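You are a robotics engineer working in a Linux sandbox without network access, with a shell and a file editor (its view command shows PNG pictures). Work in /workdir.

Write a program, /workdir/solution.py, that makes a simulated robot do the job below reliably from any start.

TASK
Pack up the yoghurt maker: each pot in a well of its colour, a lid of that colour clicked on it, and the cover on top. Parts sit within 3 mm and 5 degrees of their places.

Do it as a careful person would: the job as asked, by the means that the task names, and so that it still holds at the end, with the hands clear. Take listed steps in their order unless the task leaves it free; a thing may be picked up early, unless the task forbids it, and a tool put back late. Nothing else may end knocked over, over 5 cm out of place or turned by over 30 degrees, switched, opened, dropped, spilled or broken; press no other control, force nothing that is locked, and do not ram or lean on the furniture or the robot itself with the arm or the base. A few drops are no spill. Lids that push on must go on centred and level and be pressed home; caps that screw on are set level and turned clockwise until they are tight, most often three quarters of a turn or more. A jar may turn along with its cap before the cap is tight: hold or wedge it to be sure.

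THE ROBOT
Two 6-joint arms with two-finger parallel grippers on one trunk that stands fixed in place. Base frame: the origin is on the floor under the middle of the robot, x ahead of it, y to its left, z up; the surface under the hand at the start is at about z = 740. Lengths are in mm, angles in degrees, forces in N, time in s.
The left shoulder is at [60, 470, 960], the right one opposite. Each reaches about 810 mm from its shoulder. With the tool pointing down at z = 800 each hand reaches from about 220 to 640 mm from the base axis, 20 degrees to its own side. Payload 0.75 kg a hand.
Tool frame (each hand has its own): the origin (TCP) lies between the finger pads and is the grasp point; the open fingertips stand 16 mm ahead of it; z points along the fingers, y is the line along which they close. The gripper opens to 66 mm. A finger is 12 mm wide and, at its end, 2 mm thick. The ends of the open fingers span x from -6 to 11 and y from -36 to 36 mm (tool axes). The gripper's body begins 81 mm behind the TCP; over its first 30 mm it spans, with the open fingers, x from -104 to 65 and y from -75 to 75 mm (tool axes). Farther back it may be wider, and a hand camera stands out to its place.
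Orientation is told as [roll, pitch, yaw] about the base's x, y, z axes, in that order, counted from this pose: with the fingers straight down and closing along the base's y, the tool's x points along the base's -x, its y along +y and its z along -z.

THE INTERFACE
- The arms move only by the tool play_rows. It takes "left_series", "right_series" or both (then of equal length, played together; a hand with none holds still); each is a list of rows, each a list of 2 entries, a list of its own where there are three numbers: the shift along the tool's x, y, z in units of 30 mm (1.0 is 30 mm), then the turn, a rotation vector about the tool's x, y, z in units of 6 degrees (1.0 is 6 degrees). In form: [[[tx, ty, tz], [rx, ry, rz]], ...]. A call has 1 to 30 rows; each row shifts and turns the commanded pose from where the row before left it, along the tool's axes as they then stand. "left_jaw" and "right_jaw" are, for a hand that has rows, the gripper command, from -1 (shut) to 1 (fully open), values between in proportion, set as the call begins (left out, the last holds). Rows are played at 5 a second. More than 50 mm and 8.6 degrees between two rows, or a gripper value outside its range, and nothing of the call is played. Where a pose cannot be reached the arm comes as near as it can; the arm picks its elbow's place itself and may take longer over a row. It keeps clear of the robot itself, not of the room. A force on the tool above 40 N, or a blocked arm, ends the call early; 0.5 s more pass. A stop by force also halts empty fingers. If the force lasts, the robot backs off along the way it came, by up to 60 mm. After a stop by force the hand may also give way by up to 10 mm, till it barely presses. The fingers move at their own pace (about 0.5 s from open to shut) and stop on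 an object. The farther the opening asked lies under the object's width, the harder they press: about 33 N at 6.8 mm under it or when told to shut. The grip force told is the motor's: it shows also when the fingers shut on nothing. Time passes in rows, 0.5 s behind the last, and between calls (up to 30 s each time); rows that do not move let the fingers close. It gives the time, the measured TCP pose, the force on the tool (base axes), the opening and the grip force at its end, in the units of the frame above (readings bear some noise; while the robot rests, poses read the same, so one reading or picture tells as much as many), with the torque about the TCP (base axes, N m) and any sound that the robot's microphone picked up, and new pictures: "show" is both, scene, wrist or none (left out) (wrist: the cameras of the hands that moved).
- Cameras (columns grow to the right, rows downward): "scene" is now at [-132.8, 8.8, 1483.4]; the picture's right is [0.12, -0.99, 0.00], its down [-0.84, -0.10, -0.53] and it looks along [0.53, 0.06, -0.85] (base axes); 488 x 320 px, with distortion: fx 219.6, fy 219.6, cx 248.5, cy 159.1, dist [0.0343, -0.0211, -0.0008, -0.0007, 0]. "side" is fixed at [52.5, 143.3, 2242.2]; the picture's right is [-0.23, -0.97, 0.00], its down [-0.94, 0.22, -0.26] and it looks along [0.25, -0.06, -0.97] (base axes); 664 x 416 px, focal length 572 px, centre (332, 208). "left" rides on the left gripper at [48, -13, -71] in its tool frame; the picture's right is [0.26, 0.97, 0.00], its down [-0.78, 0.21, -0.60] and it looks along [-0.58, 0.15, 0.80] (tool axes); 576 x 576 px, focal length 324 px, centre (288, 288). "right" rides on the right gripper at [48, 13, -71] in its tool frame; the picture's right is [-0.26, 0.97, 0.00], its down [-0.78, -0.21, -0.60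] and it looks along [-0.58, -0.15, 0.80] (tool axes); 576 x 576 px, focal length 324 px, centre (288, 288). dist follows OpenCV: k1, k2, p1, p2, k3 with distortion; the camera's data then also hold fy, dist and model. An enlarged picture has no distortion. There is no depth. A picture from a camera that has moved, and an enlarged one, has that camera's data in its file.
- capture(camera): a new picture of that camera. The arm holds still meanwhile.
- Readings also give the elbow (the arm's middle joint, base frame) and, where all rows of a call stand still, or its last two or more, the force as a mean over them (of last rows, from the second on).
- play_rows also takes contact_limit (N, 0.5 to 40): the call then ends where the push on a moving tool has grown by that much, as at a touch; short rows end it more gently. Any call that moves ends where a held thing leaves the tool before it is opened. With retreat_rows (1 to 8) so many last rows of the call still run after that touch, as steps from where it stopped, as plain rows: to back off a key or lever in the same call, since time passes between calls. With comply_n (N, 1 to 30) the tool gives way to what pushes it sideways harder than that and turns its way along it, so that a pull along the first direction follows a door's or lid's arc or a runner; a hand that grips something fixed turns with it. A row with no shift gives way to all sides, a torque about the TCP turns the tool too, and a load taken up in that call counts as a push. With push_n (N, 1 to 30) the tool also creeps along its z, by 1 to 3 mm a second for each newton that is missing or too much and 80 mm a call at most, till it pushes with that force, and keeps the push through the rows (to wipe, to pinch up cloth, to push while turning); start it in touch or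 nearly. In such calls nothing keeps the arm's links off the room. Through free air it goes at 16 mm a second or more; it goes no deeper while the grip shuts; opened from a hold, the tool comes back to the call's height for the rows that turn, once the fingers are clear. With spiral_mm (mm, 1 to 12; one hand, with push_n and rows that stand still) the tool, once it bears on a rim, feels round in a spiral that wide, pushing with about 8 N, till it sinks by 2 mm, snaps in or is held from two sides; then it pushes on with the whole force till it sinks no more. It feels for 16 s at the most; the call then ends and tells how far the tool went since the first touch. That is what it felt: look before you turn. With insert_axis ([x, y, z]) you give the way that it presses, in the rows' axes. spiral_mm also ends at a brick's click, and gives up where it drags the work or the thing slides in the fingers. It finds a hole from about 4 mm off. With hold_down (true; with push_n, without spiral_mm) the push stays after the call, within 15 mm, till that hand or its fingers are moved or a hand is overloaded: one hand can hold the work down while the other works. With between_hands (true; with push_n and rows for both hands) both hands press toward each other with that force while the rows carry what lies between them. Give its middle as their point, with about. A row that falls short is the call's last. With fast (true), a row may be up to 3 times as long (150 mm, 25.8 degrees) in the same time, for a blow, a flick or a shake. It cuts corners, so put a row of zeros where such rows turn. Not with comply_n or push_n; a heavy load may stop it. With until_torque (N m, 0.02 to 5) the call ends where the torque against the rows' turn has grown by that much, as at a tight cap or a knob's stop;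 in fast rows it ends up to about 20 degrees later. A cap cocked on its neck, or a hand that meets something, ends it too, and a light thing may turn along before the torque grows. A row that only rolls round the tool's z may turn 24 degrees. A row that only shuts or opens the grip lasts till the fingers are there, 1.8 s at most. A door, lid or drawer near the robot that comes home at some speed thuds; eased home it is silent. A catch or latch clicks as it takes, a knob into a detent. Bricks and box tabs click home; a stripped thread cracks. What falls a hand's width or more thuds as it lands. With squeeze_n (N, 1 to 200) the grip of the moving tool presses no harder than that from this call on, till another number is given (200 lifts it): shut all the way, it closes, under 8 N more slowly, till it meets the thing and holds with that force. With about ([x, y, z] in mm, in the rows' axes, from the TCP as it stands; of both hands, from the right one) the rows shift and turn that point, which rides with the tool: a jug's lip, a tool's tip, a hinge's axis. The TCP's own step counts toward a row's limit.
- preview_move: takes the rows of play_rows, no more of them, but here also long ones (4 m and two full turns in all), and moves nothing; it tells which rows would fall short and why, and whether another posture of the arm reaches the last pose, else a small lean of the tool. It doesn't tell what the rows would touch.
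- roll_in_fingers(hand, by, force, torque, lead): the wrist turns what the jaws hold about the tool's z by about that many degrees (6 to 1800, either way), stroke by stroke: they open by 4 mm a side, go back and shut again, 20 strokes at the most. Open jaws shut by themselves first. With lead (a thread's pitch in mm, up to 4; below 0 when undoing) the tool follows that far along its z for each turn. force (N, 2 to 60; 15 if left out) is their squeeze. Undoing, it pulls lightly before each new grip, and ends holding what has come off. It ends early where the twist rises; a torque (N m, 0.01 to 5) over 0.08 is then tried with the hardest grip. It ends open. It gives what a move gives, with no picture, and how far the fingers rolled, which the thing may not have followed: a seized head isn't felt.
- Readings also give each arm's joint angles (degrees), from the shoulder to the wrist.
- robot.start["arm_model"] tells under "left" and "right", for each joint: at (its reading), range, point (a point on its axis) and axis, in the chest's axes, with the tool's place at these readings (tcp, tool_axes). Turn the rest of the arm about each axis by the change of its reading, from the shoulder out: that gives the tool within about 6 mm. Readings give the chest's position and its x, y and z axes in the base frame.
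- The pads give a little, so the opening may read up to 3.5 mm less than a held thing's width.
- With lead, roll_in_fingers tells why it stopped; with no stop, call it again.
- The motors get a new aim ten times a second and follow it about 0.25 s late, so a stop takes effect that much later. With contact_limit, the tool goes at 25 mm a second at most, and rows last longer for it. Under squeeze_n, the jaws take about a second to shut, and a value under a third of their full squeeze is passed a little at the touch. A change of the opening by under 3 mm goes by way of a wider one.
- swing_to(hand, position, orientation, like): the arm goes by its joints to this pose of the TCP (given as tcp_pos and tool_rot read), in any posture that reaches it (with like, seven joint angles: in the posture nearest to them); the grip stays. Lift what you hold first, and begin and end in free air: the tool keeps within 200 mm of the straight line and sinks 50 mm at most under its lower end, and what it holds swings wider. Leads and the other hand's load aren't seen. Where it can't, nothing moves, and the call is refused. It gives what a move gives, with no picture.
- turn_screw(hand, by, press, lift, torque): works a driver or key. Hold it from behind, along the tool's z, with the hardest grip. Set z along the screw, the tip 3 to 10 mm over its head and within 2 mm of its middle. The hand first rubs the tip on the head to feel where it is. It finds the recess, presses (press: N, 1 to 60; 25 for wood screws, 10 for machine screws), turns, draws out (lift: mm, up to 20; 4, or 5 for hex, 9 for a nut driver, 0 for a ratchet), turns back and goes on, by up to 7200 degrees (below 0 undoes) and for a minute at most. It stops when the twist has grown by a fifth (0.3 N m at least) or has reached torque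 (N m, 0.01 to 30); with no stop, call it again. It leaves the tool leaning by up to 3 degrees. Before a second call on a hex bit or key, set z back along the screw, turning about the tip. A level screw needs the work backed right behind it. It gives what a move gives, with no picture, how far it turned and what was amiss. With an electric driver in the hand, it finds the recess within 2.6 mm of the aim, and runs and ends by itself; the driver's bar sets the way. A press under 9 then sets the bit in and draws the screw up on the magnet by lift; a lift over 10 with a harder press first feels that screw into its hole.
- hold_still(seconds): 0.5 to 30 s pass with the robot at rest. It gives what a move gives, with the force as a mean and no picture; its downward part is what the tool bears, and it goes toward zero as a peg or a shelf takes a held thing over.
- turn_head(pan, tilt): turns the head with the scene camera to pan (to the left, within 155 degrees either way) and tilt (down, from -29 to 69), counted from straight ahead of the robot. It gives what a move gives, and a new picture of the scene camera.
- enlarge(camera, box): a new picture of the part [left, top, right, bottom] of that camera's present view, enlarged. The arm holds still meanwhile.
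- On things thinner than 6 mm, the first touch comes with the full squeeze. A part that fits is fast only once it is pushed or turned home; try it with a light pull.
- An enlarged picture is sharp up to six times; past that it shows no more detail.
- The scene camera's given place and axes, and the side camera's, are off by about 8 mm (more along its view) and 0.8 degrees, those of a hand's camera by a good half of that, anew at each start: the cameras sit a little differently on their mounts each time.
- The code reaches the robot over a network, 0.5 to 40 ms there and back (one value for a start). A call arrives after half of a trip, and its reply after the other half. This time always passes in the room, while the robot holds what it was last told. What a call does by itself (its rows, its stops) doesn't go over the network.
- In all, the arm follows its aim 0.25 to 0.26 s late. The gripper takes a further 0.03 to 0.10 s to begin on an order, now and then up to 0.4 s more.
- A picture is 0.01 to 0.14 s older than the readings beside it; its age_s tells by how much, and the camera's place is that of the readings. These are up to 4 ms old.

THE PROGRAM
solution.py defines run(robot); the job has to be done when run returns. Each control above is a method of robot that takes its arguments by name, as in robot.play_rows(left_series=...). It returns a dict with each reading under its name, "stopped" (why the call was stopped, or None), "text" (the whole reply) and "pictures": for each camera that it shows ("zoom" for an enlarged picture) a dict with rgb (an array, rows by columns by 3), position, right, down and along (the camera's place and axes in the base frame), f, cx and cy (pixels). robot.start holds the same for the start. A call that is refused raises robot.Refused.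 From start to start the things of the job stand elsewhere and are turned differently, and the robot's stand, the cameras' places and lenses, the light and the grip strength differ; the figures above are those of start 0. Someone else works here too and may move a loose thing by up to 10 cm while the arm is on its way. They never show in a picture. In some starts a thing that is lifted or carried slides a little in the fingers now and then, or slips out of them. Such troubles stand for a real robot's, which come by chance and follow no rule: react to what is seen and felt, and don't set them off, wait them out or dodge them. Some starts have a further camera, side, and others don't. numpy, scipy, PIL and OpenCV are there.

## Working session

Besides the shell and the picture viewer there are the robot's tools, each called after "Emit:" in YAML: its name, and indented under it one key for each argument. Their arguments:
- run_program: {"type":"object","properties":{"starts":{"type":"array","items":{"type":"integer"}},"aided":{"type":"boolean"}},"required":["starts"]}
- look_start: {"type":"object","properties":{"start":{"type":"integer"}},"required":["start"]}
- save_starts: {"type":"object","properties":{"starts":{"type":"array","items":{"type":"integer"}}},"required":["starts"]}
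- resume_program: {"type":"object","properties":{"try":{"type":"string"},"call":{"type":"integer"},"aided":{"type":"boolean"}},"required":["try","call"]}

Start 0 reads:
time_s: 0.0
left_tcp_pos: [344.7, 74.6, 1011.7]
left_tool_rot: [1.0, 0.8, -0.3]
left_wrist_force: [-0.1, -0.1, -0.2]
left_torque: [0.01, -0.02, 0.01]
left_finger_gap: 65.9
left_finger_force: 0.0
left_joint angles: [54.2, 27.7, 0.0, 59.8, 0.1, 93.9, 53.9]
left_elbow: [170.8, 313.7, 1198.9]
right_tcp_pos: [367.5, -259.2, 1032.0]
right_tool_rot: [-0.6, 0.9, 0.2]
right_wrist_force: [0.0, 0.4, -0.3]
right_torque: [0.01, 0.0, 0.02]
right_finger_gap: 66.1
right_finger_force: 0.0
right_joint angles: [34.4, 3.5, 0.0, 91.1, 0.0, 86.6, 34.2]
right_elbow: [121.3, -427.4, 1258.9]
chest position: [0.0, -0.0, 959.9]
chest axes: [[1.0, 0.0, 0.0], [0.0, 1.0, 0.0], [0.0, 0.0, 1.0]]
head pan, tilt: [6.7, 57.7]
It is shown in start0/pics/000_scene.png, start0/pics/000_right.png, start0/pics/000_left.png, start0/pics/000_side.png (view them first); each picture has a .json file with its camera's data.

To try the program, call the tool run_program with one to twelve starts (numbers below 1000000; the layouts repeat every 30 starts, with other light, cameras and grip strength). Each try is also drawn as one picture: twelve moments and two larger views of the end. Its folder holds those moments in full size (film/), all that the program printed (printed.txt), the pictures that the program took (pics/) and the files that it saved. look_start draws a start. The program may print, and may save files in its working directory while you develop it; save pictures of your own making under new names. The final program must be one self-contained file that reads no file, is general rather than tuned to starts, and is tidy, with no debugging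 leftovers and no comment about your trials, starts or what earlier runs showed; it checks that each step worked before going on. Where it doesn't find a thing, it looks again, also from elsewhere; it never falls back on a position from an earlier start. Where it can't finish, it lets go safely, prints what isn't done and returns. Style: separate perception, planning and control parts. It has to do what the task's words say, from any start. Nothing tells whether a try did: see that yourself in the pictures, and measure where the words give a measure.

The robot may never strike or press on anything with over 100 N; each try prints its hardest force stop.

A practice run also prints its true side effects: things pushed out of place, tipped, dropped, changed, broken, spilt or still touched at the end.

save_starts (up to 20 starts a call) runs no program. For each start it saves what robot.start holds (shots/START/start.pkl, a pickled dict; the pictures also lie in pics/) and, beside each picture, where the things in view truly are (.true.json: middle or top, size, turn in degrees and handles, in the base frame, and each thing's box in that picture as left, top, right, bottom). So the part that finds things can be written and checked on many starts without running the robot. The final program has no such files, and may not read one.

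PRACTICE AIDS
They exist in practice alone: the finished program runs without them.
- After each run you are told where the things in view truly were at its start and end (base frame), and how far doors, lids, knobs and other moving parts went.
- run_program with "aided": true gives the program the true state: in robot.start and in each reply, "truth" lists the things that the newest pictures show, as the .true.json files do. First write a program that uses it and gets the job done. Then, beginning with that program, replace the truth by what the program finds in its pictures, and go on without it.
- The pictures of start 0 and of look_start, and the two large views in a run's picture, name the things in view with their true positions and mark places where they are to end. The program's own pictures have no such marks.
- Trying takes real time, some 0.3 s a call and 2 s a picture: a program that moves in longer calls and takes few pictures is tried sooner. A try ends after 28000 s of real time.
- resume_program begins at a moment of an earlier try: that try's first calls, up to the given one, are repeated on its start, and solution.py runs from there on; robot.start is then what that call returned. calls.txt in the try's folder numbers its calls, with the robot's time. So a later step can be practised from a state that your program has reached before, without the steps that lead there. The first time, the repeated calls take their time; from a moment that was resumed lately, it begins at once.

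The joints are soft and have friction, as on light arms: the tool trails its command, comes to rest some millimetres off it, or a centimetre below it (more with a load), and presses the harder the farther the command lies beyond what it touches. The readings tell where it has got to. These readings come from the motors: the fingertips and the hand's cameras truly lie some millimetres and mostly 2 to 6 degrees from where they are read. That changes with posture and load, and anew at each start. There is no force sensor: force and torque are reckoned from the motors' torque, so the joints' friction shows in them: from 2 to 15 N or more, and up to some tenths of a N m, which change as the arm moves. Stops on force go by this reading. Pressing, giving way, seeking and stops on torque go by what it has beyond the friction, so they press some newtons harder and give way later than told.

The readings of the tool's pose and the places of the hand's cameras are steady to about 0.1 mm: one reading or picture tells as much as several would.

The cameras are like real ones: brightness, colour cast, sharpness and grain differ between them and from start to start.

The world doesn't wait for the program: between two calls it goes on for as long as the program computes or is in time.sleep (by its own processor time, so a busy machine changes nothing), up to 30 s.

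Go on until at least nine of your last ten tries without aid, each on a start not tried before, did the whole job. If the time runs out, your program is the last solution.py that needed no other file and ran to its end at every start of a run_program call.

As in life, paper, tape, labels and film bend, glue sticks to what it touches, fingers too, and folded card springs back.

```bash
cd /workdir; ls -laR . | head -50; cat start0/pics/*.json; nproc; free -g; python3 -c "import numpy, scipy, cv2, PIL; print(numpy.__version__, scipy.__version__, cv2.__version__, PIL.__version__)"; python3 --version
```

```text
.:
total 16
drwxr-xr-x  4 agent agent 4096 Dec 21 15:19 .
drwxr-xr-x 22 root  root  4096 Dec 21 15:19 ..
drwxr-xr-x  2 agent agent 4096 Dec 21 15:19 pics
drwxr-xr-x  3 agent agent 4096 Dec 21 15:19 start0

./pics:
total 8
drwxr-xr-x 2 agent agent 4096 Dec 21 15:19 .
drwxr-xr-x 4 agent agent 4096 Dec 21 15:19 ..

./start0:
total 12
drwxr-xr-x 3 agent agent 4096 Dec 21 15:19 .
drwxr-xr-x 4 agent agent 4096 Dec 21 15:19 ..
drwxr-xr-x 2 agent agent 4096 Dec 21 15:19 pics

./start0/pics:
total 1444
drwxr-xr-x 2 agent agent   4096 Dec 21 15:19 .
drwxr-xr-x 3 agent agent   4096 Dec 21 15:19 ..
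-rw-r--r-- 1 agent agent    193 Jan  1  1970 000_left.json
-rw-r--r-- 1 agent agent 444669 Jan  1  1970 000_left.png
-rw-r--r-- 1 agent agent    199 Jan  1  1970 000_right.json
-rw-r--r-- 1 agent agent 367624 Jan  1  1970 000_right.png
-rw-r--r-- 1 agent agent    273 Jan  1  1970 000_scene.json
-rw-r--r-- 1 agent agent 225378 Jan  1  1970 000_scene.png
-rw-r--r-- 1 agent agent    196 Jan  1  1970 000_side.json
-rw-r--r-- 1 agent agent 409463 Jan  1  1970 000_side.png
{"position": [297.5, 61.5, 1083.1], "right": [-0.2499, 0.968, 0.019], "down": [0.7848, 0.1909, 0.5896], "along": [0.5671, 0.1623, -0.8075], "f": 323.9, "cx": 288.0, "cy": 288.0, "age_s": 0.043}{"position": [320.3, -245.0, 1103.3], "right": [0.2532, 0.9672, -0.0158], "down": [0.7848, -0.1959, 0.5879], "along": [0.5655, -0.1613, -0.8088], "f": 323.9, "cx": 288.0, "cy": 288.0, "age_s": 0.046}{"position": [-132.8, 8.8, 1483.4], "right": [0.117, -0.9931, 0.0], "down": [-0.8398, -0.099, -0.5337], "along": [0.5301, 0.0625, -0.8457], "f": 219.6, "cx": 248.5, "cy": 159.1, "fy": 219.6, "dist": [0.0343, -0.0211, -0.0008, -0.0007, 0], "model": "radial", "age_s": 0.038}{"position": [52.5, 143.3, 2242.2], "right": [-0.2253, -0.9743, 0.0], "down": [-0.9419, 0.2178, -0.2559], "along": [0.2493, -0.0576, -0.9667], "f": 571.5, "cx": 332.0, "cy": 208.0, "age_s": 0.032}2
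               total        used        free      shared  buff/cache   available
Mem:               3           0           3           0           0           3
Swap:              0           0           0
2.3.5 1.16.1 4.12.0 12.3.0
Python 3.13.15
```

View /workdir/start0/pics/000_scene.png

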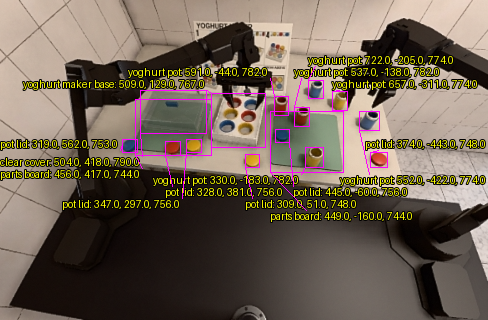

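View /workdir/start0/pics/000_right.png

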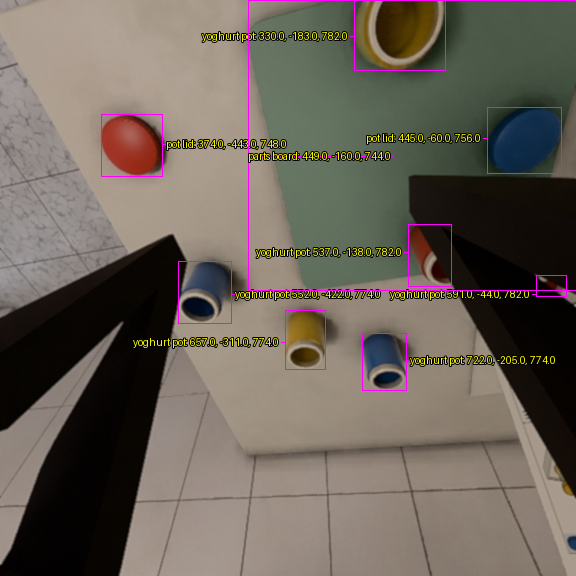

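View /workdir/start0/pics/000_left.png

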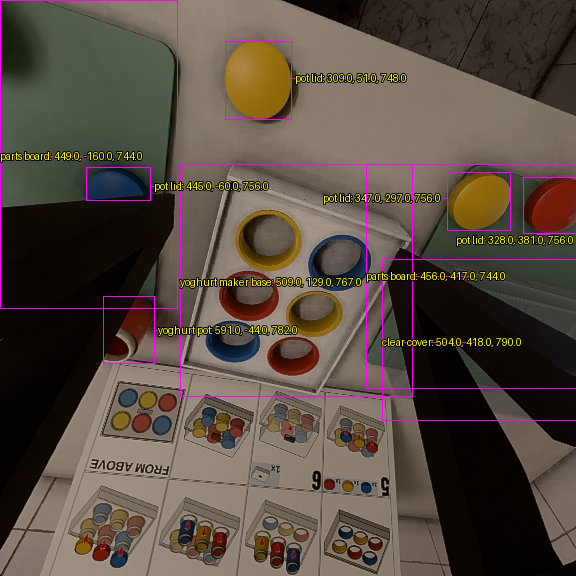

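View /workdir/start0/pics/000_side.png

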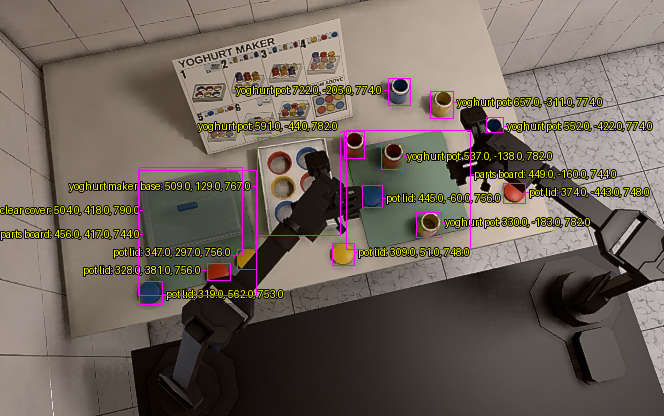

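Emit:
save_starts:
  starts: [0,1,2,3,4,5,6,7,8,9,10,11,12,13,14,15,16,17,18,19]

```text
shots/0: start.pkl, pics/000_scene.true.json, pics/000_right.true.json, pics/000_left.true.json, pics/000_side.true.json
shots/1: start.pkl, pics/000_scene.true.json, pics/000_right.true.json, pics/000_left.true.json, pics/000_side.true.json
shots/2: start.pkl, pics/000_scene.true.json, pics/000_right.true.json, pics/000_left.true.json, pics/000_side.true.json
shots/3: start.pkl, pics/000_scene.true.json, pics/000_right.true.json, pics/000_left.true.json, pics/000_side.true.json
shots/4: start.pkl, pics/000_scene.true.json, pics/000_right.true.json, pics/000_left.true.json, pics/000_side.true.json
shots/5: start.pkl, pics/000_scene.true.json, pics/000_right.true.json, pics/000_left.true.json, pics/000_side.true.json
shots/6: start.pkl, pics/000_scene.true.json, pics/000_right.true.json, pics/000_left.true.json, pics/000_side.true.json
shots/7: start.pkl, pics/000_scene.true.json, pics/000_right.true.json, pics/000_left.true.json, pics/000_side.true.json
shots/8: start.pkl, pics/000_scene.true.json, pics/000_right.true.json, pics/000_left.true.json, pics/000_side.true.json
shots/9: start.pkl, pics/000_scene.true.json, pics/000_right.true.json, pics/000_left.true.json, pics/000_side.true.json
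shots/10: start.pkl, pics/000_scene.true.json, pics/000_right.true.json, pics/000_left.true.json, pics/000_side.true.json
shots/11: start.pkl, pics/000_scene.true.json, pics/000_right.true.json, pics/000_left.true.json, pics/000_side.true.json
shots/12: start.pkl, pics/000_scene.true.json, pics/000_right.true.json, pics/000_left.true.json, pics/000_side.true.json
shots/13: start.pkl, pics/000_scene.true.json, pics/000_right.true.json, pics/000_left.true.json, pics/000_side.true.json
shots/14: start.pkl, pics/000_scene.true.json, pics/000_right.true.json, pics/000_left.true.json, pics/000_side.true.json
shots/15: start.pkl, pics/000_scene.true.json, pics/000_right.true.json, pics/000_left.true.json, pics/000_side.true.json
shots/16: start.pkl, pics/000_scene.true.json, pics/000_right.true.json, pics/000_left.true.json, pics/000_side.true.json
shots/17: start.pkl, pics/000_scene.true.json, pics/000_right.true.json, pics/000_left.true.json, pics/000_side.true.json
shots/18: start.pkl, pics/000_scene.true.json, pics/000_right.true.json, pics/000_left.true.json, pics/000_side.true.json
shots/19: start.pkl, pics/000_scene.true.json, pics/000_right.true.json, pics/000_left.true.json, pics/000_side.true.json
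```

```bash
cd /workdir; ls -R shots/0 shots/1; cat shots/0/pics/000_scene.true.json; echo; python3 -c "
import pickle
s=pickle.load(open('shots/0/start.pkl','rb'))
for k,v in s.items():
    if k=='pictures':
        for c,p in v.items():
            print(c,{a:(b if a!='rgb' else b.shape) for a,b in p.items()})
    else: print(k,repr(v))
"
```

```text
shots/0:
pics
start.pkl

shots/0/pics:
000_left.json
000_left.png
000_left.true.json
000_right.json
000_right.png
000_right.true.json
000_scene.json
000_scene.png
000_scene.true.json
000_side.json
000_side.png
000_side.true.json

shots/1:
pics
start.pkl

shots/1/pics:
000_left.json
000_left.png
000_left.true.json
000_right.json
000_right.png
000_right.true.json
000_scene.json
000_scene.png
000_scene.true.json
000_side.json
000_side.png
000_side.true.json
{"time_s": 0.0, "things": [{"name": "yoghurt maker base", "centre": [509.0, 129.0, 767.0], "size": [244.0, 186.0, 54.0], "yaw": 177.0, "tilt": 0, "foot_top_z": [740.0, 794.0], "box": [211, 93, 265, 147]}, {"name": "yoghurt pot", "centre": [537.0, -138.0, 782.0], "size": [54.0, 54.0, 69.0], "yaw": 77.0, "tilt": 0, "foot_top_z": [748.0, 817.0], "box": [294, 107, 309, 126]}, {"name": "yoghurt pot", "centre": [657.0, -311.0, 774.0], "size": [54.0, 54.0, 69.0], "yaw": -46.0, "tilt": 0, "foot_top_z": [740.0, 809.0], "box": [332, 91, 347, 110]}, {"name": "yoghurt pot", "centre": [552.0, -422.0, 774.0], "size": [54.0, 54.0, 69.0], "yaw": -177.0, "tilt": 0, "foot_top_z": [740.0, 809.0], "box": [359, 111, 379, 130]}, {"name": "yoghurt pot", "centre": [722.0, -205.0, 774.0], "size": [54.0, 54.0, 69.0], "yaw": -80.0, "tilt": 0, "foot_top_z": [740.0, 809.0], "box": [308, 80, 323, 98]}, {"name": "yoghurt pot", "centre": [591.0, -44.0, 782.0], "size": [54.0, 54.0, 69.0], "yaw": -159.0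, "tilt": 0, "foot_top_z": [748.0, 817.0], "box": [274, 96, 288, 115]}, {"name": "yoghurt pot", "centre": [330.0, -183.0, 782.0], "size": [54.0, 54.0, 69.0], "yaw": -99.0, "tilt": 0, "foot_top_z": [748.0, 817.0], "box": [305, 147, 323, 167]}, {"name": "clear cover", "centre": [504.0, 418.0, 790.0], "size": [234.0, 176.0, 84.0], "yaw": -89.0, "tilt": 0, "foot_top_z": [748.0, 832.0], "box": [140, 90, 206, 133]}, {"name": "pot lid", "centre": [328.0, 381.0, 756.0], "size": [57.0, 57.0, 16.0], "yaw": -3.0, "tilt": 0, "foot_top_z": [748.0, 764.0], "box": [165, 141, 180, 155]}, {"name": "pot lid", "centre": [309.0, 51.0, 748.0], "size": [57.0, 57.0, 16.0], "yaw": -67.0, "tilt": 0, "foot_top_z": [740.0, 756.0], "box": [245, 154, 259, 167]}, {"name": "pot lid", "centre": [319.0, 562.0, 753.0], "size": [57.0, 57.0, 16.0], "yaw": 91.0, "tilt": 10, "foot_top_z": [738.0, 768.0], "box": [122, 139, 137, 152]}, {"name": "pot lid", "centre": [445.0, -60.0, 756.0], "size": [57.0, 57.0, 16.0], "yaw": 142.0, "tilt": 0, "foot_top_z": [748.0, 764.0], "box": [275, 129, 289, 142]}, {"name": "pot lid", "centre": [374.0, -443.0, 748.0], "size": [57.0, 57.0, 16.0], "yaw": -75.0, "tilt": 0, "foot_top_z": [740.0, 756.0], "box": [370, 152, 387, 167]}, {"name": "pot lid", "centre": [347.0, 297.0, 756.0], "size": [57.0, 57.0, 16.0], "yaw": -74.0, "tilt": 0, "foot_top_z": [748.0, 764.0], "box": [186, 139, 201, 152]}, {"name": "parts board", "centre": [449.0, -160.0, 744.0], "size": [280.0, 290.0, 8.0], "yaw": -90.0, "tilt": 0, "foot_top_z": [740.0, 748.0], "box": [270, 111, 343, 172]}, {"name": "parts board", "centre": [456.0, 417.0, 744.0], "size": [280.0, 290.0, 8.0], "yaw": -89.0, "tilt": 0, "foot_top_z": [740.0, 748.0], "box": [135, 99, 211, 155]}]}
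stopped None
text 'time_s: 0.0\nleft_tcp_pos: [344.7, 74.6, 1011.7]\nleft_tool_rot: [1.0, 0.8, -0.3]\nleft_wrist_force: [-0.1, -0.1, -0.2]\nleft_torque: [0.01, -0.02, 0.01]\nleft_finger_gap: 65.9\nleft_finger_force: 0.0\nleft_joint angles: [54.2, 27.7, 0.0, 59.8, 0.1, 93.9, 53.9]\nleft_elbow: [170.8, 313.7, 1198.9]\nright_tcp_pos: [367.5, -259.2, 1032.0]\nright_tool_rot: [-0.6, 0.9, 0.2]\nright_wrist_force: [0.0, 0.4, -0.3]\nright_torque: [0.01, 0.0, 0.02]\nright_finger_gap: 66.1\nright_finger_force: 0.0\nright_joint angles: [34.4, 3.5, 0.0, 91.1, 0.0, 86.6, 34.2]\nright_elbow: [121.3, -427.4, 1258.9]\nchest position: [0.0, -0.0, 959.9]\nchest axes: [[1.0, 0.0, 0.0], [0.0, 1.0, 0.0], [0.0, 0.0, 1.0]]\nhead pan, tilt: [6.7, 57.7]'
time_s 0.0
left_tcp_pos [344.7, 74.6, 1011.7]
left_tool_rot [1.0, 0.8, -0.3]
left_wrist_force [-0.1, -0.1, -0.2]
left_torque [0.01, -0.02, 0.01]
left_finger_gap 65.9
left_finger_force 0.0
left_joint angles [54.2, 27.7, 0.0, 59.8, 0.1, 93.9, 53.9]
left_elbow [170.8, 313.7, 1198.9]
right_tcp_pos [367.5, -259.2, 1032.0]
right_tool_rot [-0.6, 0.9, 0.2]
right_wrist_force [0.0, 0.4, -0.3]
right_torque [0.01, 0.0, 0.02]
right_finger_gap 66.1
right_finger_force 0.0
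right_joint angles [34.4, 3.5, 0.0, 91.1, 0.0, 86.6, 34.2]
right_elbow [121.3, -427.4, 1258.9]
chest position [0.0, -0.0, 959.9]
chest axes [[1.0, 0.0, 0.0], [0.0, 1.0, 0.0], [0.0, 0.0, 1.0]]
head pan, tilt [6.7, 57.7]
scene {'position': array([-132.8,    8.8, 1483.4]), 'right': array([ 0.117 , -0.9931,  0.    ]), 'down': array([-0.8398, -0.099 , -0.5337]), 'along': array([ 0.5301,  0.0625, -0.8457]), 'f': 219.6, 'cx': 248.5, 'cy': 159.1, 'fy': 219.6, 'dist': array([ 0.0343, -0.0211, -0.0008, -0.0007,  0.    ]), 'model': 'radial', 'age_s': 0.038, 'rgb': (320, 488, 3)}
right {'position': array([ 320.3, -245. , 1103.3]), 'right': array([ 0.2532,  0.9672, -0.0158]), 'down': array([ 0.7848, -0.1959,  0.5879]), 'along': array([ 0.5655, -0.1613, -0.8088]), 'f': 323.9, 'cx': 288.0, 'cy': 288.0, 'age_s': 0.046, 'rgb': (576, 576, 3)}
left {'position': array([ 297.5,   61.5, 1083.1]), 'right': array([-0.2499,  0.968 ,  0.019 ]), 'down': array([0.7848, 0.1909, 0.5896]), 'along': array([ 0.5671,  0.1623, -0.8075]), 'f': 323.9, 'cx': 288.0, 'cy': 288.0, 'age_s': 0.043, 'rgb': (576, 576, 3)}
side {'position': array([  52.5,  143.3, 2242.2]), 'right': array([-0.2253, -0.9743,  0.    ]), 'down': array([-0.9419,  0.2178, -0.2559]), 'along': array([ 0.2493, -0.0576, -0.9667]), 'f': 571.5, 'cx': 332.0, 'cy': 208.0, 'age_s': 0.032, 'rgb': (416, 664, 3)}
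arm_model {'left': {'at': [54.2, 27.68, 0.0, 59.76, 0.12, 93.88, 53.86], 'range': [[-175.0, 175.0], [-104.0, 70.0], [0.0, 0.0], [2.0, 178.0], [-175.0, 175.0], [-105.0, 126.0], [-175.0, 175.0]], 'point': [[60.0, 470.0, -48.0], [60.0, 470.0, 0.0], [60.0, 470.0, 0.0], [172.4, 314.2, 238.0], [289.3, 152.2, 246.9], [347.7, 71.1, 251.4], [346.1, 73.0, 146.7]], 'axis': [[0.0, 0.0, -1.0], [0.811, 0.585, 0.0], [0.0, 0.0, 0.0], [0.811, 0.585, 0.0], [-0.5844, 0.8102, -0.0447], [0.8111, 0.5849, -0.0021], [0.0152, -0.0175, 0.9997]], 'slides': [False, False, False, False, False, False, False], 'tcp': [344.7, 74.6, 51.7], 'tool_axes': [[-0.9999, 0.0052, 0.0145], [0.0054, 0.9998, 0.0174], [-0.0144, 0.0175, -0.9997]]}, 'right': {'at': [34.41, 3.51, 0.0, 91.08, 0.03, 86.55, 34.18], 'range': [[-175.0, 175.0], [-104.0, 70.0], [0.0, 0.0], [2.0, 178.0], [-175.0, 175.0], [-105.0, 126.0], [-175.0, 175.0]], 'point': [[60.0, -470.0, -48.1], [60.0, -470.0, 0.0], [60.0, -470.0, 0.0], [124.2, -426.0, 295.8], [288.7, -313.4, 279.8], [370.9, -257.0, 271.8], [369.1, -258.2, 167.0]], 'axis': [[0.0, 0.0, 1.0], [-0.5652, 0.825, 0.0], [0.0, 0.0, 0.0], [-0.5652, 0.825, 0.0], [0.8223, 0.5633, -0.0801], [-0.5651, 0.825, 0.0005], [-0.0168, -0.0109, -0.9998]], 'slides': [False, False, False, False, False, False, False], 'tcp': [367.6, -259.2, 72.1], 'tool_axes': [[-0.9999, -0.0032, 0.016], [-0.0033, 0.9999, -0.0109], [-0.016, -0.0109, -0.9998]]}}
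```

Emit:
save_starts:
  starts: [20,21,22,23,24,25,26,27,28,29]

```text
shots/20: start.pkl, pics/000_scene.true.json, pics/000_right.true.json, pics/000_left.true.json, pics/000_side.true.json
shots/21: start.pkl, pics/000_scene.true.json, pics/000_right.true.json, pics/000_left.true.json, pics/000_side.true.json
shots/22: start.pkl, pics/000_scene.true.json, pics/000_right.true.json, pics/000_left.true.json, pics/000_side.true.json
shots/23: start.pkl, pics/000_scene.true.json, pics/000_right.true.json, pics/000_left.true.json, pics/000_side.true.json
shots/24: start.pkl, pics/000_scene.true.json, pics/000_right.true.json, pics/000_left.true.json, pics/000_side.true.json
shots/25: start.pkl, pics/000_scene.true.json, pics/000_right.true.json, pics/000_left.true.json, pics/000_side.true.json
shots/26: start.pkl, pics/000_scene.true.json, pics/000_right.true.json, pics/000_left.true.json, pics/000_side.true.json
shots/27: start.pkl, pics/000_scene.true.json, pics/000_right.true.json, pics/000_left.true.json, pics/000_side.true.json
shots/28: start.pkl, pics/000_scene.true.json, pics/000_right.true.json, pics/000_left.true.json, pics/000_side.true.json
shots/29: start.pkl, pics/000_scene.true.json, pics/000_right.true.json, pics/000_left.true.json, pics/000_side.true.json
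```

```bash
cd /workdir; mkdir -p tools views; cat > tools/summ.py <<'E'
import pickle,json,glob,numpy as np
for i in range(30):
    s=pickle.load(open(f'shots/{i}/start.pkl','rb'))
    th={}
    for f in glob.glob(f'shots/{i}/pics/*.true.json'):
        for t in json.load(open(f))['things']:
            th[(t['name'],tuple(t['centre']))]=t
    print('==',i,list(s['pictures']),'L',s['left_tcp_pos'],'R',s['right_tcp_pos'],'head',s['head pan, tilt'],'chest',s['chest position'], 'sh',s['arm_model']['left']['point'][1])
    for n in sorted(set(k[0] for k in th)):
        print('  ',n,[ (tuple(int(x) for x in t['centre']),)+((int(t['yaw']),) if n not in('yoghurt pot','pot lid') else ())+((f"T{t['tilt']}",) if t['tilt'] else ()) for k,t in th.items() if k[0]==n], set(tuple(t['size']) for k,t in th.items() if k[0]==n))
E
python3 tools/summ.py
```

```text
== 0 ['scene', 'right', 'left', 'side'] L [344.7, 74.6, 1011.7] R [367.5, -259.2, 1032.0] head [6.7, 57.7] chest [0.0, -0.0, 959.9] sh [60.0, 470.0, 0.0]
   clear cover [((504, 418, 790), -89)] {(234.0, 176.0, 84.0)}
   parts board [((449, -160, 744), -90), ((456, 417, 744), -89)] {(280.0, 290.0, 8.0)}
   pot lid [((328, 381, 756),), ((309, 51, 748),), ((319, 562, 753), 'T10'), ((445, -60, 756),), ((374, -443, 748),), ((347, 297, 756),)] {(57.0, 57.0, 16.0)}
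   yoghurt maker base [((509, 129, 767), 177)] {(244.0, 186.0, 54.0)}
   yoghurt pot [((537, -138, 782),), ((657, -311, 774),), ((552, -422, 774),), ((722, -205, 774),), ((591, -44, 782),), ((330, -183, 782),)] {(54.0, 54.0, 69.0)}
== 1 ['scene', 'right', 'left', 'side'] L [474.2, 349.0, 997.8] R [351.3, -11.9, 993.5] head [23.3, 58.6] chest [0.1, -0.3, 959.8] sh [60.0, 470.0, 0.0]
   clear cover [((497, 620, 790), -90)] {(234.0, 176.0, 84.0)}
   parts board [((449, 40, 744), -90)] {(280.0, 290.0, 8.0)}
   pot lid [((434, 881, 748),), ((626, 322, 748),), ((316, 619, 756),), ((415, 41, 756),), ((348, -167, 748),), ((323, 533, 756),)] {(57.0, 57.0, 16.0)}
   yoghurt maker base [((469, 330, 767), -90)] {(244.0, 186.0, 54.0)}
   yoghurt maker leaflet [((786, 323, 873), -92)] {(420.0, 193.0, 265.0)}
   yoghurt pot [((538, -20, 782),), ((330, 280, 774),), ((449, 132, 782),), ((633, 189, 774),), ((606, 101, 780), 'T19'), ((600, -122, 778), 'T10')] {(54.0, 54.0, 69.0)}
== 2 ['scene', 'right', 'left', 'side'] L [384.8, 160.9, 965.5] R [424.4, -250.0, 997.6] head [-2.4, 50.3] chest [-0.0, 0.0, 960.0] sh [60.0, 470.0, 0.0]
   clear cover [((504, 519, 790), 91)] {(234.0, 176.0, 84.0)}
   parts board [((449, -110, 744), -90), ((449, 470, 744), -90)] {(280.0, 290.0, 8.0)}
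   pot lid [((344, 470, 756),), ((361, -248, 756),), ((367, 726, 748),), ((386, -141, 756),), ((467, -116, 756),), ((325, 390, 756),)] {(57.0, 57.0, 16.0)}
   yoghurt maker base [((467, 179, 767), -94)] {(244.0, 186.0, 54.0)}
   yoghurt pot [((562, -82, 782),), ((612, 7, 779), 'T13'), ((484, -15, 782),), ((563, -186, 782),), ((313, -20, 782),), ((661, -279, 774),)] {(54.0, 54.0, 69.0)}
== 3 ['scene', 'right', 'left', 'side'] L [396.7, 127.9, 964.6] R [261.6, -124.9, 1073.8] head [5.1, 58.6] chest [-0.0, 0.0, 960.1] sh [60.0, 470.0, 0.0]
   clear cover [((504, 565, 790), 83)] {(234.0, 176.0, 84.0)}
   parts board [((449, -60, 744), -90)] {(280.0, 290.0, 8.0)}
   pot lid [((309, 441, 756),), ((323, 72, 755), 'T14'), ((355, 538, 756),), ((376, -9, 756),), ((364, -107, 756),), ((313, 179, 748),)] {(57.0, 57.0, 16.0)}
   yoghurt maker base [((473, 229, 767), -88)] {(244.0, 186.0, 54.0)}
   yoghurt maker leaflet [((779, 230, 873), -90)] {(420.0, 193.0, 265.0)}
   yoghurt pot [((724, -116, 774),), ((603, -214, 779), 'T11'), ((321, -227, 774),), ((462, -105, 782),), ((622, -29, 774),), ((447, -226, 778), 'T10')] {(54.0, 54.0, 69.0)}
== 4 ['scene', 'right', 'left', 'side'] L [325.0, 140.9, 1049.0] R [260.4, -127.1, 1076.4] head [8.5, 55.8] chest [-0.3, -0.2, 960.0] sh [60.0, 470.0, 0.0]
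   clear cover [((524, 380, 790), 82)] {(234.0, 176.0, 84.0)}
   parts board [((449, -210, 744), -90), ((478, 367, 744), -92)] {(280.0, 290.0, 8.0)}
   pot lid [((373, 371, 756),), ((456, 193, 748),), ((364, 534, 752), 'T9'), ((429, -112, 756),), ((330, -191, 756),), ((368, 295, 756),)] {(57.0, 57.0, 16.0)}
   yoghurt maker base [((483, 38, 767), 179)] {(244.0, 186.0, 54.0)}
   yoghurt pot [((518, -475, 774),), ((739, -218, 774),), ((308, 133, 774),), ((514, -388, 774),), ((607, -351, 779), 'T14'), ((426, -268, 782),)] {(54.0, 54.0, 69.0)}
== 5 ['scene', 'right', 'left', 'side'] L [323.9, 143.5, 1047.0] R [310.9, -168.9, 1096.3] head [0.4, 45.8] chest [0.0, -0.0, 960.0] sh [60.0, 470.0, 0.0]
   clear cover [((523, 421, 789), 88, 'T3')] {(234.0, 176.0, 84.0)}
   parts board [((449, -210, 744), -90), ((434, 370, 744), -88)] {(280.0, 290.0, 8.0)}
   pot lid [((349, 418, 756),), ((411, -127, 756),), ((361, 496, 756),), ((614, -347, 752), 'T9'), ((315, 23, 748),), ((309, 242, 755), 'T16')] {(57.0, 57.0, 16.0)}
   yoghurt maker base [((469, 80, 767), -90)] {(244.0, 186.0, 54.0)}
   yoghurt pot [((318, -195, 782),), ((633, -75, 774),), ((428, -243, 782),), ((463, -368, 779), 'T13'), ((572, -172, 782),), ((628, 81, 774),)] {(54.0, 54.0, 69.0)}
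== 6 ['scene', 'right', 'left', 'side'] L [394.3, 136.0, 964.8] R [371.0, -191.2, 1024.2] head [18.8, 60.0] chest [0.0, 0.0, 960.1] sh [60.0, 470.0, 0.0]
   clear cover [((534, 548, 790), 69, 'T3')] {(234.0, 176.0, 84.0)}
   parts board [((449, -110, 744), -90), ((449, 470, 744), -90)] {(280.0, 290.0, 8.0)}
   pot lid [((352, 436, 756),), ((461, -7, 756),), ((316, 599, 754), 'T13'), ((337, -36, 756),), ((358, -237, 756),), ((315, 210, 748),)] {(57.0, 57.0, 16.0)}
   yoghurt maker base [((469, 188, 767), -92)] {(244.0, 186.0, 54.0)}
   yoghurt pot [((620, 19, 778), 'T10'), ((574, -58, 782),), ((667, -180, 774),), ((425, -106, 782),), ((457, -223, 782),), ((588, -314, 774),)] {(54.0, 54.0, 69.0)}
== 7 ['scene', 'right', 'left', 'side'] L [334.6, 113.2, 987.2] R [393.7, -283.5, 1055.6] head [6.3, 54.4] chest [-0.1, 0.1, 959.9] sh [60.0, 470.0, 0.0]
   clear cover [((525, 447, 789), -14, 'T3')] {(234.0, 176.0, 84.0)}
   parts board [((449, -210, 744), -90), ((449, 370, 744), -90)] {(280.0, 290.0, 8.0)}
   pot lid [((335, 343, 756),), ((312, -126, 756),), ((317, 536, 752), 'T9'), ((351, -210, 756),), ((399, -299, 756),), ((310, 223, 753), 'T10')] {(57.0, 57.0, 16.0)}
   yoghurt maker base [((469, 80, 767), -90)] {(244.0, 186.0, 54.0)}
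   yoghurt pot [((495, -494, 774),), ((721, -306, 774),), ((324, 60, 774),), ((560, -110, 782),), ((606, -464, 774),), ((521, -206, 782),)] {(54.0, 54.0, 69.0)}
== 8 ['scene', 'right', 'left', 'side'] L [339.1, 245.3, 1090.4] R [282.4, -57.1, 1051.5] head [0.4, 40.7] chest [0.1, 0.1, 960.2] sh [60.0, 470.0, 0.0]
   clear cover [((620, 573, 788), -89, 'T3')] {(234.0, 176.0, 84.0)}
   parts board [((499, -60, 744), -90)] {(280.0, 290.0, 8.0)}
   pot lid [((536, 815, 748),), ((361, 235, 748),), ((366, 599, 756),), ((517, -80, 756),), ((371, -142, 756),), ((388, 439, 756),)] {(57.0, 57.0, 16.0)}
   yoghurt maker base [((519, 230, 767), -90)] {(244.0, 186.0, 54.0)}
   yoghurt pot [((520, 25, 782),), ((375, -266, 774),), ((531, -262, 774),), ((607, -79, 782),), ((643, 27, 782),), ((380, 94, 780), 'T16')] {(54.0, 54.0, 69.0)}
== 9 ['scene', 'right', 'left', 'side'] L [335.8, 111.4, 1034.4] R [374.0, -260.4, 1037.5] head [18.3, 43.7] chest [0.0, -0.1, 960.0] sh [60.0, 470.0, 0.0]
   clear cover [((496, 503, 790), 94)] {(234.0, 176.0, 84.0)}
   parts board [((449, -110, 744), -90)] {(280.0, 290.0, 8.0)}
   pot lid [((320, 488, 756),), ((442, -190, 756),), ((307, 593, 754), 'T12'), ((538, -23, 756),), ((348, -152, 756),), ((362, 351, 756),)] {(57.0, 57.0, 16.0)}
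   yoghurt maker base [((442, 194, 767), -178)] {(244.0, 186.0, 54.0)}
   yoghurt pot [((634, 54, 774),), ((631, 167, 774),), ((558, -165, 782),), ((668, -353, 774),), ((715, -123, 774),), ((411, -321, 774),)] {(54.0, 54.0, 69.0)}
== 10 ['scene', 'right', 'left', 'side'] L [340.0, 429.5, 1086.9] R [350.6, -5.7, 963.1] head [16.4, 48.5] chest [0.0, -0.0, 960.0] sh [60.0, 470.0, 0.0]
   clear cover [((558, 714, 790), -173)] {(234.0, 176.0, 84.0)}
   parts board [((449, 90, 744), -90), ((449, 670, 744), -90)] {(280.0, 290.0, 8.0)}
   pot lid [((344, 670, 756),), ((321, 288, 748),), ((344, 762, 756),), ((374, 181, 756),), ((357, -160, 748),), ((391, 898, 748),)] {(57.0, 57.0, 16.0)}
   yoghurt maker base [((471, 386, 767), -89)] {(244.0, 186.0, 54.0)}
   yoghurt pot [((688, 70, 774),), ((455, -23, 782),), ((611, 170, 779), 'T14'), ((361, -6, 782),), ((610, 75, 780), 'T15'), ((456, 66, 782),)] {(54.0, 54.0, 69.0)}
== 11 ['scene', 'right', 'left', 'side'] L [359.1, 214.0, 1051.0] R [341.3, -86.5, 1015.0] head [-3.1, 54.1] chest [-0.1, 0.0, 960.0] sh [60.0, 470.0, 0.0]
   clear cover [((516, 606, 789), 91, 'T3')] {(234.0, 176.0, 84.0)}
   parts board [((449, -60, 744), -90), ((453, 514, 744), -88)] {(280.0, 290.0, 8.0)}
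   pot lid [((370, 806, 748),), ((416, -31, 756),), ((431, 404, 756),), ((501, -39, 756),), ((331, -161, 756),), ((352, 418, 756),)] {(57.0, 57.0, 16.0)}
   yoghurt maker base [((457, 228, 767), -89)] {(244.0, 186.0, 54.0)}
   yoghurt pot [((398, -280, 774),), ((658, -93, 774),), ((620, 114, 774),), ((380, 49, 782),), ((302, 160, 774),), ((525, 49, 782),)] {(54.0, 54.0, 69.0)}
== 12 ['scene', 'right', 'left', 'side'] L [338.1, 103.6, 1040.3] R [372.5, -187.6, 1009.8] head [10.0, 58.9] chest [0.0, -0.0, 959.9] sh [60.0, 470.0, 0.0]
   clear cover [((534, 286, 789), 174, 'T3')] {(234.0, 176.0, 84.0)}
   parts board [((449, -210, 744), -90), ((449, 370, 744), -90)] {(280.0, 290.0, 8.0)}
   pot lid [((321, 175, 748),), ((432, -301, 756),), ((375, 611, 748),), ((454, -102, 756),), ((321, -93, 756),), ((438, 458, 756),)] {(57.0, 57.0, 16.0)}
   yoghurt maker base [((508, 57, 767), 173)] {(244.0, 186.0, 54.0)}
   yoghurt pot [((539, -371, 779), 'T12'), ((521, -232, 782),), ((321, 59, 774),), ((538, -458, 774),), ((660, -340, 774),), ((579, -142, 782),)] {(54.0, 54.0, 69.0)}
== 13 ['scene', 'right', 'left', 'side'] L [340.7, 94.2, 1010.9] R [304.7, -180.8, 1090.4] head [-3.2, 42.9] chest [-0.0, -0.1, 960.0] sh [60.0, 470.0, 0.0]
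   clear cover [((497, 370, 790), -90)] {(234.0, 176.0, 84.0)}
   parts board [((449, -210, 744), -90), ((449, 370, 744), -90)] {(280.0, 290.0, 8.0)}
   pot lid [((331, 392, 756),), ((351, -148, 756),), ((329, 494, 756),), ((418, -435, 748),), ((648, -271, 748),), ((353, 261, 756),)] {(57.0, 57.0, 16.0)}
   yoghurt maker base [((471, 79, 767), -90)] {(244.0, 186.0, 54.0)}
   yoghurt pot [((449, -302, 782),), ((319, -263, 782),), ((449, -118, 782),), ((608, -366, 778), 'T10'), ((465, -215, 782),), ((636, -89, 774),)] {(54.0, 54.0, 69.0)}
== 14 ['scene', 'right', 'left', 'side'] L [279.4, 77.7, 1083.8] R [318.1, -153.4, 1030.4] head [-0.6, 50.6] chest [0.1, 0.1, 959.9] sh [60.0, 470.0, 0.0]
   clear cover [((566, 437, 788), 82, 'T3')] {(234.0, 176.0, 84.0)}
   parts board [((449, -210, 744), -90)] {(280.0, 290.0, 8.0)}
   pot lid [((347, 374, 756),), ((317, 93, 748),), ((364, 504, 756),), ((653, -469, 748),), ((390, -352, 756), 'T17'), ((628, 152, 748),)] {(57.0, 57.0, 16.0)}
   yoghurt maker base [((469, 80, 767), -90)] {(244.0, 186.0, 54.0)}
   yoghurt pot [((534, -105, 782),), ((621, 71, 774),), ((579, -197, 782),), ((467, -220, 782),), ((621, -101, 774),), ((322, -5, 774),)] {(54.0, 54.0, 69.0)}
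== 15 ['scene', 'right', 'left', 'side'] L [316.6, 157.7, 1036.1] R [307.5, -175.7, 1090.4] head [20.9, 55.6] chest [-0.0, 0.0, 960.1] sh [60.0, 470.0, 0.0]
   clear cover [((607, 582, 789), -94, 'T3')] {(234.0, 176.0, 84.0)}
   parts board [((499, -60, 744), -90)] {(280.0, 290.0, 8.0)}
   pot lid [((379, 304, 748),), ((441, 38, 756),), ((385, 616, 756),), ((428, -72, 756),), ((679, -266, 748),), ((401, 516, 756),)] {(57.0, 57.0, 16.0)}
   yoghurt maker base [((581, 225, 767), -93)] {(244.0, 186.0, 54.0)}
   yoghurt pot [((695, -98, 774),), ((525, 34, 782),), ((508, -158, 782),), ((594, -152, 782),), ((377, 155, 774),), ((420, -191, 782),)] {(54.0, 54.0, 69.0)}
== 16 ['scene', 'right', 'left', 'side'] L [352.1, 225.8, 1065.5] R [343.5, -79.0, 1033.4] head [13.1, 46.2] chest [0.2, 0.0, 960.1] sh [60.0, 470.0, 0.0]
   clear cover [((526, 513, 790), 72)] {(234.0, 176.0, 84.0)}
   parts board [((445, -56, 744), -89), ((434, 522, 744), -91)] {(280.0, 290.0, 8.0)}
   pot lid [((338, 440, 756),), ((307, 16, 756),), ((299, 627, 756),), ((404, 34, 756),), ((371, -294, 748),), ((310, 325, 748),)] {(57.0, 57.0, 16.0)}
   yoghurt maker base [((495, 253, 767), -176)] {(244.0, 186.0, 54.0)}
   yoghurt pot [((314, 169, 774),), ((614, -83, 779), 'T11'), ((503, 78, 782),), ((625, 59, 774),), ((525, -209, 780), 'T16'), ((514, -88, 782),)] {(54.0, 54.0, 69.0)}
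== 17 ['scene', 'right', 'left', 'side'] L [275.1, 89.5, 1054.3] R [319.6, -150.6, 1038.9] head [9.8, 45.0] chest [-0.2, 0.1, 959.8] sh [60.0, 470.0, 0.0]
   clear cover [((540, 440, 788), -71, 'T3')] {(234.0, 176.0, 84.0)}
   parts board [((449, -210, 744), -90), ((435, 366, 744), -91)] {(280.0, 290.0, 8.0)}
   pot lid [((307, 371, 756),), ((333, -152, 756),), ((363, 460, 756),), ((372, -464, 748),), ((312, -273, 756),), ((311, 253, 756),)] {(57.0, 57.0, 16.0)}
   yoghurt maker base [((469, 80, 767), -90)] {(244.0, 186.0, 54.0)}
   yoghurt pot [((521, -421, 774),), ((700, -361, 774),), ((303, 65, 774),), ((455, -209, 782),), ((572, -219, 782),), ((618, -69, 774),)] {(54.0, 54.0, 69.0)}
== 18 ['scene', 'right', 'left', 'side'] L [313.4, 165.5, 1086.5] R [347.6, -57.4, 1025.7] head [19.5, 45.1] chest [0.0, -0.2, 960.0] sh [60.0, 470.0, 0.0]
   clear cover [((579, 613, 789), 19, 'T3')] {(234.0, 176.0, 84.0)}
   parts board [((481, -50, 744), -91)] {(280.0, 290.0, 8.0)}
   pot lid [((374, 518, 756),), ((356, 88, 754), 'T13'), ((398, 421, 756),), ((409, -62, 756),), ((381, -201, 754), 'T12'), ((668, 265, 748),)] {(57.0, 57.0, 16.0)}
   yoghurt maker base [((519, 230, 767), -90)] {(244.0, 186.0, 54.0)}
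   yoghurt pot [((624, 21, 782),), ((638, -59, 780), 'T18'), ((665, 155, 774),), ((642, -192, 779), 'T12'), ((348, 180, 774),), ((524, -6, 782),)] {(54.0, 54.0, 69.0)}
== 19 ['scene', 'right', 'left', 'side'] L [343.6, 81.8, 998.1] R [417.4, -310.9, 1027.5] head [4.8, 54.0] chest [0.1, -0.1, 960.0] sh [60.0, 470.0, 0.0]
   clear cover [((516, 356, 790), -72)] {(234.0, 176.0, 84.0)}
   parts board [((449, -210, 744), -90), ((447, 370, 744), -92)] {(280.0, 290.0, 8.0)}
   pot lid [((331, 383, 756),), ((334, -133, 756),), ((380, 633, 748),), ((346, -221, 756),), ((504, -124, 756),), ((308, 238, 753), 'T11')] {(57.0, 57.0, 16.0)}
   yoghurt maker base [((470, 77, 767), -91)] {(244.0, 186.0, 54.0)}
   yoghurt pot [((397, -513, 774),), ((620, 108, 774),), ((419, -148, 782),), ((519, -453, 774),), ((635, -77, 774),), ((726, -262, 774),)] {(54.0, 54.0, 69.0)}
== 20 ['scene', 'right', 'left', 'side'] L [371.2, 191.1, 1003.5] R [276.9, -82.2, 1063.3] head [7.1, 55.8] chest [-0.1, 0.0, 959.9] sh [60.0, 470.0, 0.0]
   clear cover [((513, 567, 790), -112)] {(234.0, 176.0, 84.0)}
   parts board [((449, -60, 744), -90), ((449, 520, 744), -90)] {(280.0, 290.0, 8.0)}
   pot lid [((344, 520, 756),), ((345, -8, 756),), ((312, 618, 756),), ((343, -222, 752), 'T9'), ((485, -232, 748),), ((344, 428, 756),)] {(57.0, 57.0, 16.0)}
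   yoghurt maker base [((456, 232, 767), -84)] {(244.0, 186.0, 54.0)}
   yoghurt pot [((718, -151, 774),), ((472, 20, 782),), ((613, 45, 779), 'T13'), ((459, -113, 782),), ((690, -65, 774),), ((623, 178, 774),)] {(54.0, 54.0, 69.0)}
== 21 ['scene', 'right', 'left', 'side'] L [338.9, 100.1, 986.3] R [346.1, -234.6, 1091.4] head [2.7, 49.6] chest [0.1, 0.1, 960.0] sh [60.0, 470.0, 0.0]
   clear cover [((550, 412, 790), -91)] {(234.0, 176.0, 84.0)}
   parts board [((499, -160, 744), -90), ((502, 413, 744), -91)] {(280.0, 290.0, 8.0)}
   pot lid [((403, 316, 756),), ((492, -85, 756),), ((397, 480, 756),), ((531, -163, 756),), ((381, -316, 753), 'T10'), ((365, 93, 748),)] {(57.0, 57.0, 16.0)}
   yoghurt maker base [((519, 130, 767), -90)] {(244.0, 186.0, 54.0)}
   yoghurt pot [((499, -252, 782),), ((762, -260, 774),), ((599, -381, 774),), ((594, -252, 782),), ((368, -115, 782),), ((687, -160, 774),)] {(54.0, 54.0, 69.0)}
== 22 ['scene', 'right', 'left', 'side'] L [330.4, 125.3, 989.1] R [383.5, -221.7, 1034.0] head [12.3, 42.9] chest [-0.2, 0.1, 959.9] sh [60.0, 470.0, 0.0]
   clear cover [((555, 549, 788), 6, 'T3')] {(234.0, 176.0, 84.0)}
   parts board [((443, -105, 744), -89), ((449, 470, 744), -90)] {(280.0, 290.0, 8.0)}
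   pot lid [((316, 523, 756),), ((329, -94, 756),), ((344, 708, 748),), ((317, 207, 748),), ((593, -91, 755), 'T15'), ((319, 295, 748),)] {(57.0, 57.0, 16.0)}
   yoghurt maker base [((469, 180, 767), -90)] {(244.0, 186.0, 54.0)}
   yoghurt pot [((698, -166, 774),), ((638, 0, 774),), ((444, -82, 782),), ((616, -364, 774),), ((616, 133, 774),), ((423, -332, 774),)] {(54.0, 54.0, 69.0)}
== 23 ['scene', 'right', 'left', 'side'] L [406.7, 300.8, 1011.3] R [347.9, -49.7, 996.7] head [12.2, 50.3] chest [-0.0, 0.0, 960.1] sh [60.0, 470.0, 0.0]
   clear cover [((511, 662, 790), 112)] {(234.0, 176.0, 84.0)}
   parts board [((444, -11, 744), -93), ((449, 570, 744), -90)] {(280.0, 290.0, 8.0)}
   pot lid [((334, 581, 756),), ((457, 102, 756),), ((335, 725, 753), 'T11'), ((456, 16, 756),), ((556, -180, 752), 'T9'), ((531, 447, 756),)] {(57.0, 57.0, 16.0)}
   yoghurt maker base [((469, 280, 767), -90)] {(244.0, 186.0, 54.0)}
   yoghurt pot [((364, 6, 782),), ((361, -206, 774),), ((625, 306, 774),), ((374, 103, 782),), ((580, 100, 782),), ((324, -92, 782),)] {(54.0, 54.0, 69.0)}
== 24 ['scene', 'right', 'left', 'side'] L [362.4, 208.6, 1036.5] R [332.2, -709.9, 1048.4] head [17.9, 42.5] chest [-0.1, -0.0, 960.0] sh [60.0, 470.0, 0.0]
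   clear cover [((572, 515, 790), 8)] {(234.0, 176.0, 84.0)}
   parts board [((449, 470, 744), -90), ((449, -110, 744), -90)] {(280.0, 290.0, 8.0)}
   pot lid [((339, 360, 756),), ((565, -95, 756),), ((388, 603, 756),), ((320, -211, 756),), ((596, -281, 748),), ((338, 271, 748),)] {(57.0, 57.0, 16.0)}
   yoghurt maker base [((517, 180, 767), -96)] {(244.0, 186.0, 54.0)}
   yoghurt pot [((621, -176, 778), 'T10'), ((702, -248, 774),), ((320, 96, 774),), ((404, -340, 774),), ((467, -126, 782),), ((361, -5, 782),)] {(54.0, 54.0, 69.0)}
== 25 ['scene', 'right', 'left', 'side'] L [346.6, 67.3, 1010.4] R [346.1, -234.6, 1068.7] head [-3.7, 55.8] chest [-0.1, 0.0, 960.0] sh [60.0, 470.0, 0.0]
   clear cover [((550, 366, 790), -86)] {(234.0, 176.0, 84.0)}
   parts board [((426, -204, 744), -89), ((441, 363, 744), -88)] {(280.0, 290.0, 8.0)}
   pot lid [((314, 351, 756),), ((422, -206, 756),), ((456, 571, 748),), ((343, -110, 756),), ((328, -223, 756),), ((602, 160, 748),)] {(57.0, 57.0, 16.0)}
   yoghurt maker base [((412, 81, 767), 90)] {(244.0, 186.0, 54.0)}
   yoghurt pot [((378, -440, 774),), ((520, -296, 782),), ((560, 75, 774),), ((611, -457, 774),), ((581, -2, 774),), ((700, -233, 774),)] {(54.0, 54.0, 69.0)}
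== 26 ['scene', 'right', 'left', 'side'] L [338.8, 100.8, 991.4] R [314.5, -161.2, 1034.3] head [-1.6, 47.4] chest [0.1, 0.1, 960.0] sh [60.0, 470.0, 0.0]
   clear cover [((495, 492, 790), -84)] {(234.0, 176.0, 84.0)}
   parts board [((441, -154, 744), -91), ((449, 420, 744), -90)] {(280.0, 290.0, 8.0)}
   pot lid [((344, 420, 756),), ((542, 231, 748),), ((317, 521, 756),), ((511, -49, 756),), ((363, -406, 748),), ((344, 328, 756),)] {(57.0, 57.0, 16.0)}
   yoghurt maker base [((392, 133, 767), 92)] {(244.0, 186.0, 54.0)}
   yoghurt pot [((530, -390, 774),), ((537, -190, 782),), ((556, 107, 774),), ((428, -136, 782),), ((674, -174, 774),), ((433, -306, 780), 'T18')] {(54.0, 54.0, 69.0)}
== 27 ['scene', 'right', 'left', 'side'] L [312.3, 166.9, 1083.1] R [275.4, -86.4, 1069.3] head [7.5, 56.7] chest [0.1, 0.1, 959.9] sh [60.0, 470.0, 0.0]
   clear cover [((447, 420, 790), -90)] {(234.0, 176.0, 84.0)}
   parts board [((383, -147, 744), -93), ((399, 420, 744), -90)] {(280.0, 290.0, 8.0)}
   pot lid [((547, 229, 748),), ((325, -152, 756),), ((294, 512, 756),), ((445, -449, 748),), ((444, -60, 756),), ((278, 629, 748),)] {(57.0, 57.0, 16.0)}
   yoghurt maker base [((351, 161, 767), 3)] {(244.0, 186.0, 54.0)}
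   yoghurt pot [((545, 13, 774),), ((483, -286, 782),), ((562, 135, 774),), ((383, -249, 782),), ((627, -294, 774),), ((673, -188, 774),)] {(54.0, 54.0, 69.0)}
== 28 ['scene', 'right', 'left', 'side'] L [396.3, 130.8, 964.5] R [267.1, -110.8, 1061.1] head [13.6, 58.5] chest [-0.0, -0.0, 959.9] sh [60.0, 470.0, 0.0]
   clear cover [((472, 413, 790), -93)] {(234.0, 176.0, 84.0)}
   parts board [((399, -160, 744), -90)] {(280.0, 290.0, 8.0)}
   pot lid [((293, 432, 756),), ((301, -68, 756),), ((325, 530, 756),), ((279, -172, 756),), ((310, -289, 756),), ((314, 329, 756),)] {(57.0, 57.0, 16.0)}
   yoghurt maker base [((419, 130, 767), -90)] {(244.0, 186.0, 54.0)}
   yoghurt maker leaflet [((731, 163, 873), -87)] {(420.0, 193.0, 265.0)}
   yoghurt pot [((591, -396, 774),), ((392, -273, 782),), ((270, 87, 774),), ((400, -180, 782),), ((413, -88, 782),), ((569, -142, 778), 'T11')] {(54.0, 54.0, 69.0)}
== 29 ['scene', 'right', 'left', 'side'] L [333.8, 115.8, 985.8] R [323.6, -141.4, 1021.4] head [-0.1, 52.3] chest [-0.0, 0.1, 960.1] sh [60.0, 470.0, 0.0]
   clear cover [((497, 370, 790), -90)] {(234.0, 176.0, 84.0)}
   parts board [((426, -212, 744), -91), ((449, 370, 744), -90)] {(280.0, 290.0, 8.0)}
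   pot lid [((344, 370, 756),), ((310, -110, 756),), ((343, 577, 748),), ((328, -210, 756),), ((429, -137, 756),), ((329, 252, 756),)] {(57.0, 57.0, 16.0)}
   yoghurt maker base [((469, 80, 767), -90)] {(244.0, 186.0, 54.0)}
   yoghurt pot [((460, -500, 774),), ((530, -369, 780), 'T15'), ((635, 65, 774),), ((431, -291, 782),), ((747, -207, 774),), ((557, -128, 782),)] {(54.0, 54.0, 69.0)}
```

```bash
cd /workdir; cat > tools/mont.py <<'E'
import pickle,sys,numpy as np,cv2
cam=sys.argv[1]; out=sys.argv[2]; cols=int(sys.argv[3]); ids=[int(a) for a in sys.argv[4:]]
ims=[]
for i in ids:
    s=pickle.load(open(f'shots/{i}/start.pkl','rb'))
    im=s['pictures'][cam]['rgb'].copy()
    cv2.putText(im,str(i),(5,20),0,0.7,(0,255,0),2)
    ims.append(im)
h=max(i.shape[0] for i in ims);w=max(i.shape[1] for i in ims)
rows=(len(ims)+cols-1)//cols
M=np.zeros((h*rows,w*cols,3),np.uint8)
for k,im in enumerate(ims): M[k//cols*h:k//cols*h+im.shape[0],k%cols*w:k%cols*w+im.shape[1]]=im
cv2.imwrite(out,M[...,::-1])
E
python3 tools/mont.py side views/side_a.png 3 0 1 2 3 4 5 6 7 8; python3 tools/mont.py scene views/scene_a.png 3 0 1 2 3 4 5 6 7 8 9 10 11;  python3 tools/mont.py left views/left_a.png 3 0 1 2 3 4 5
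```

```text
(no output)
```

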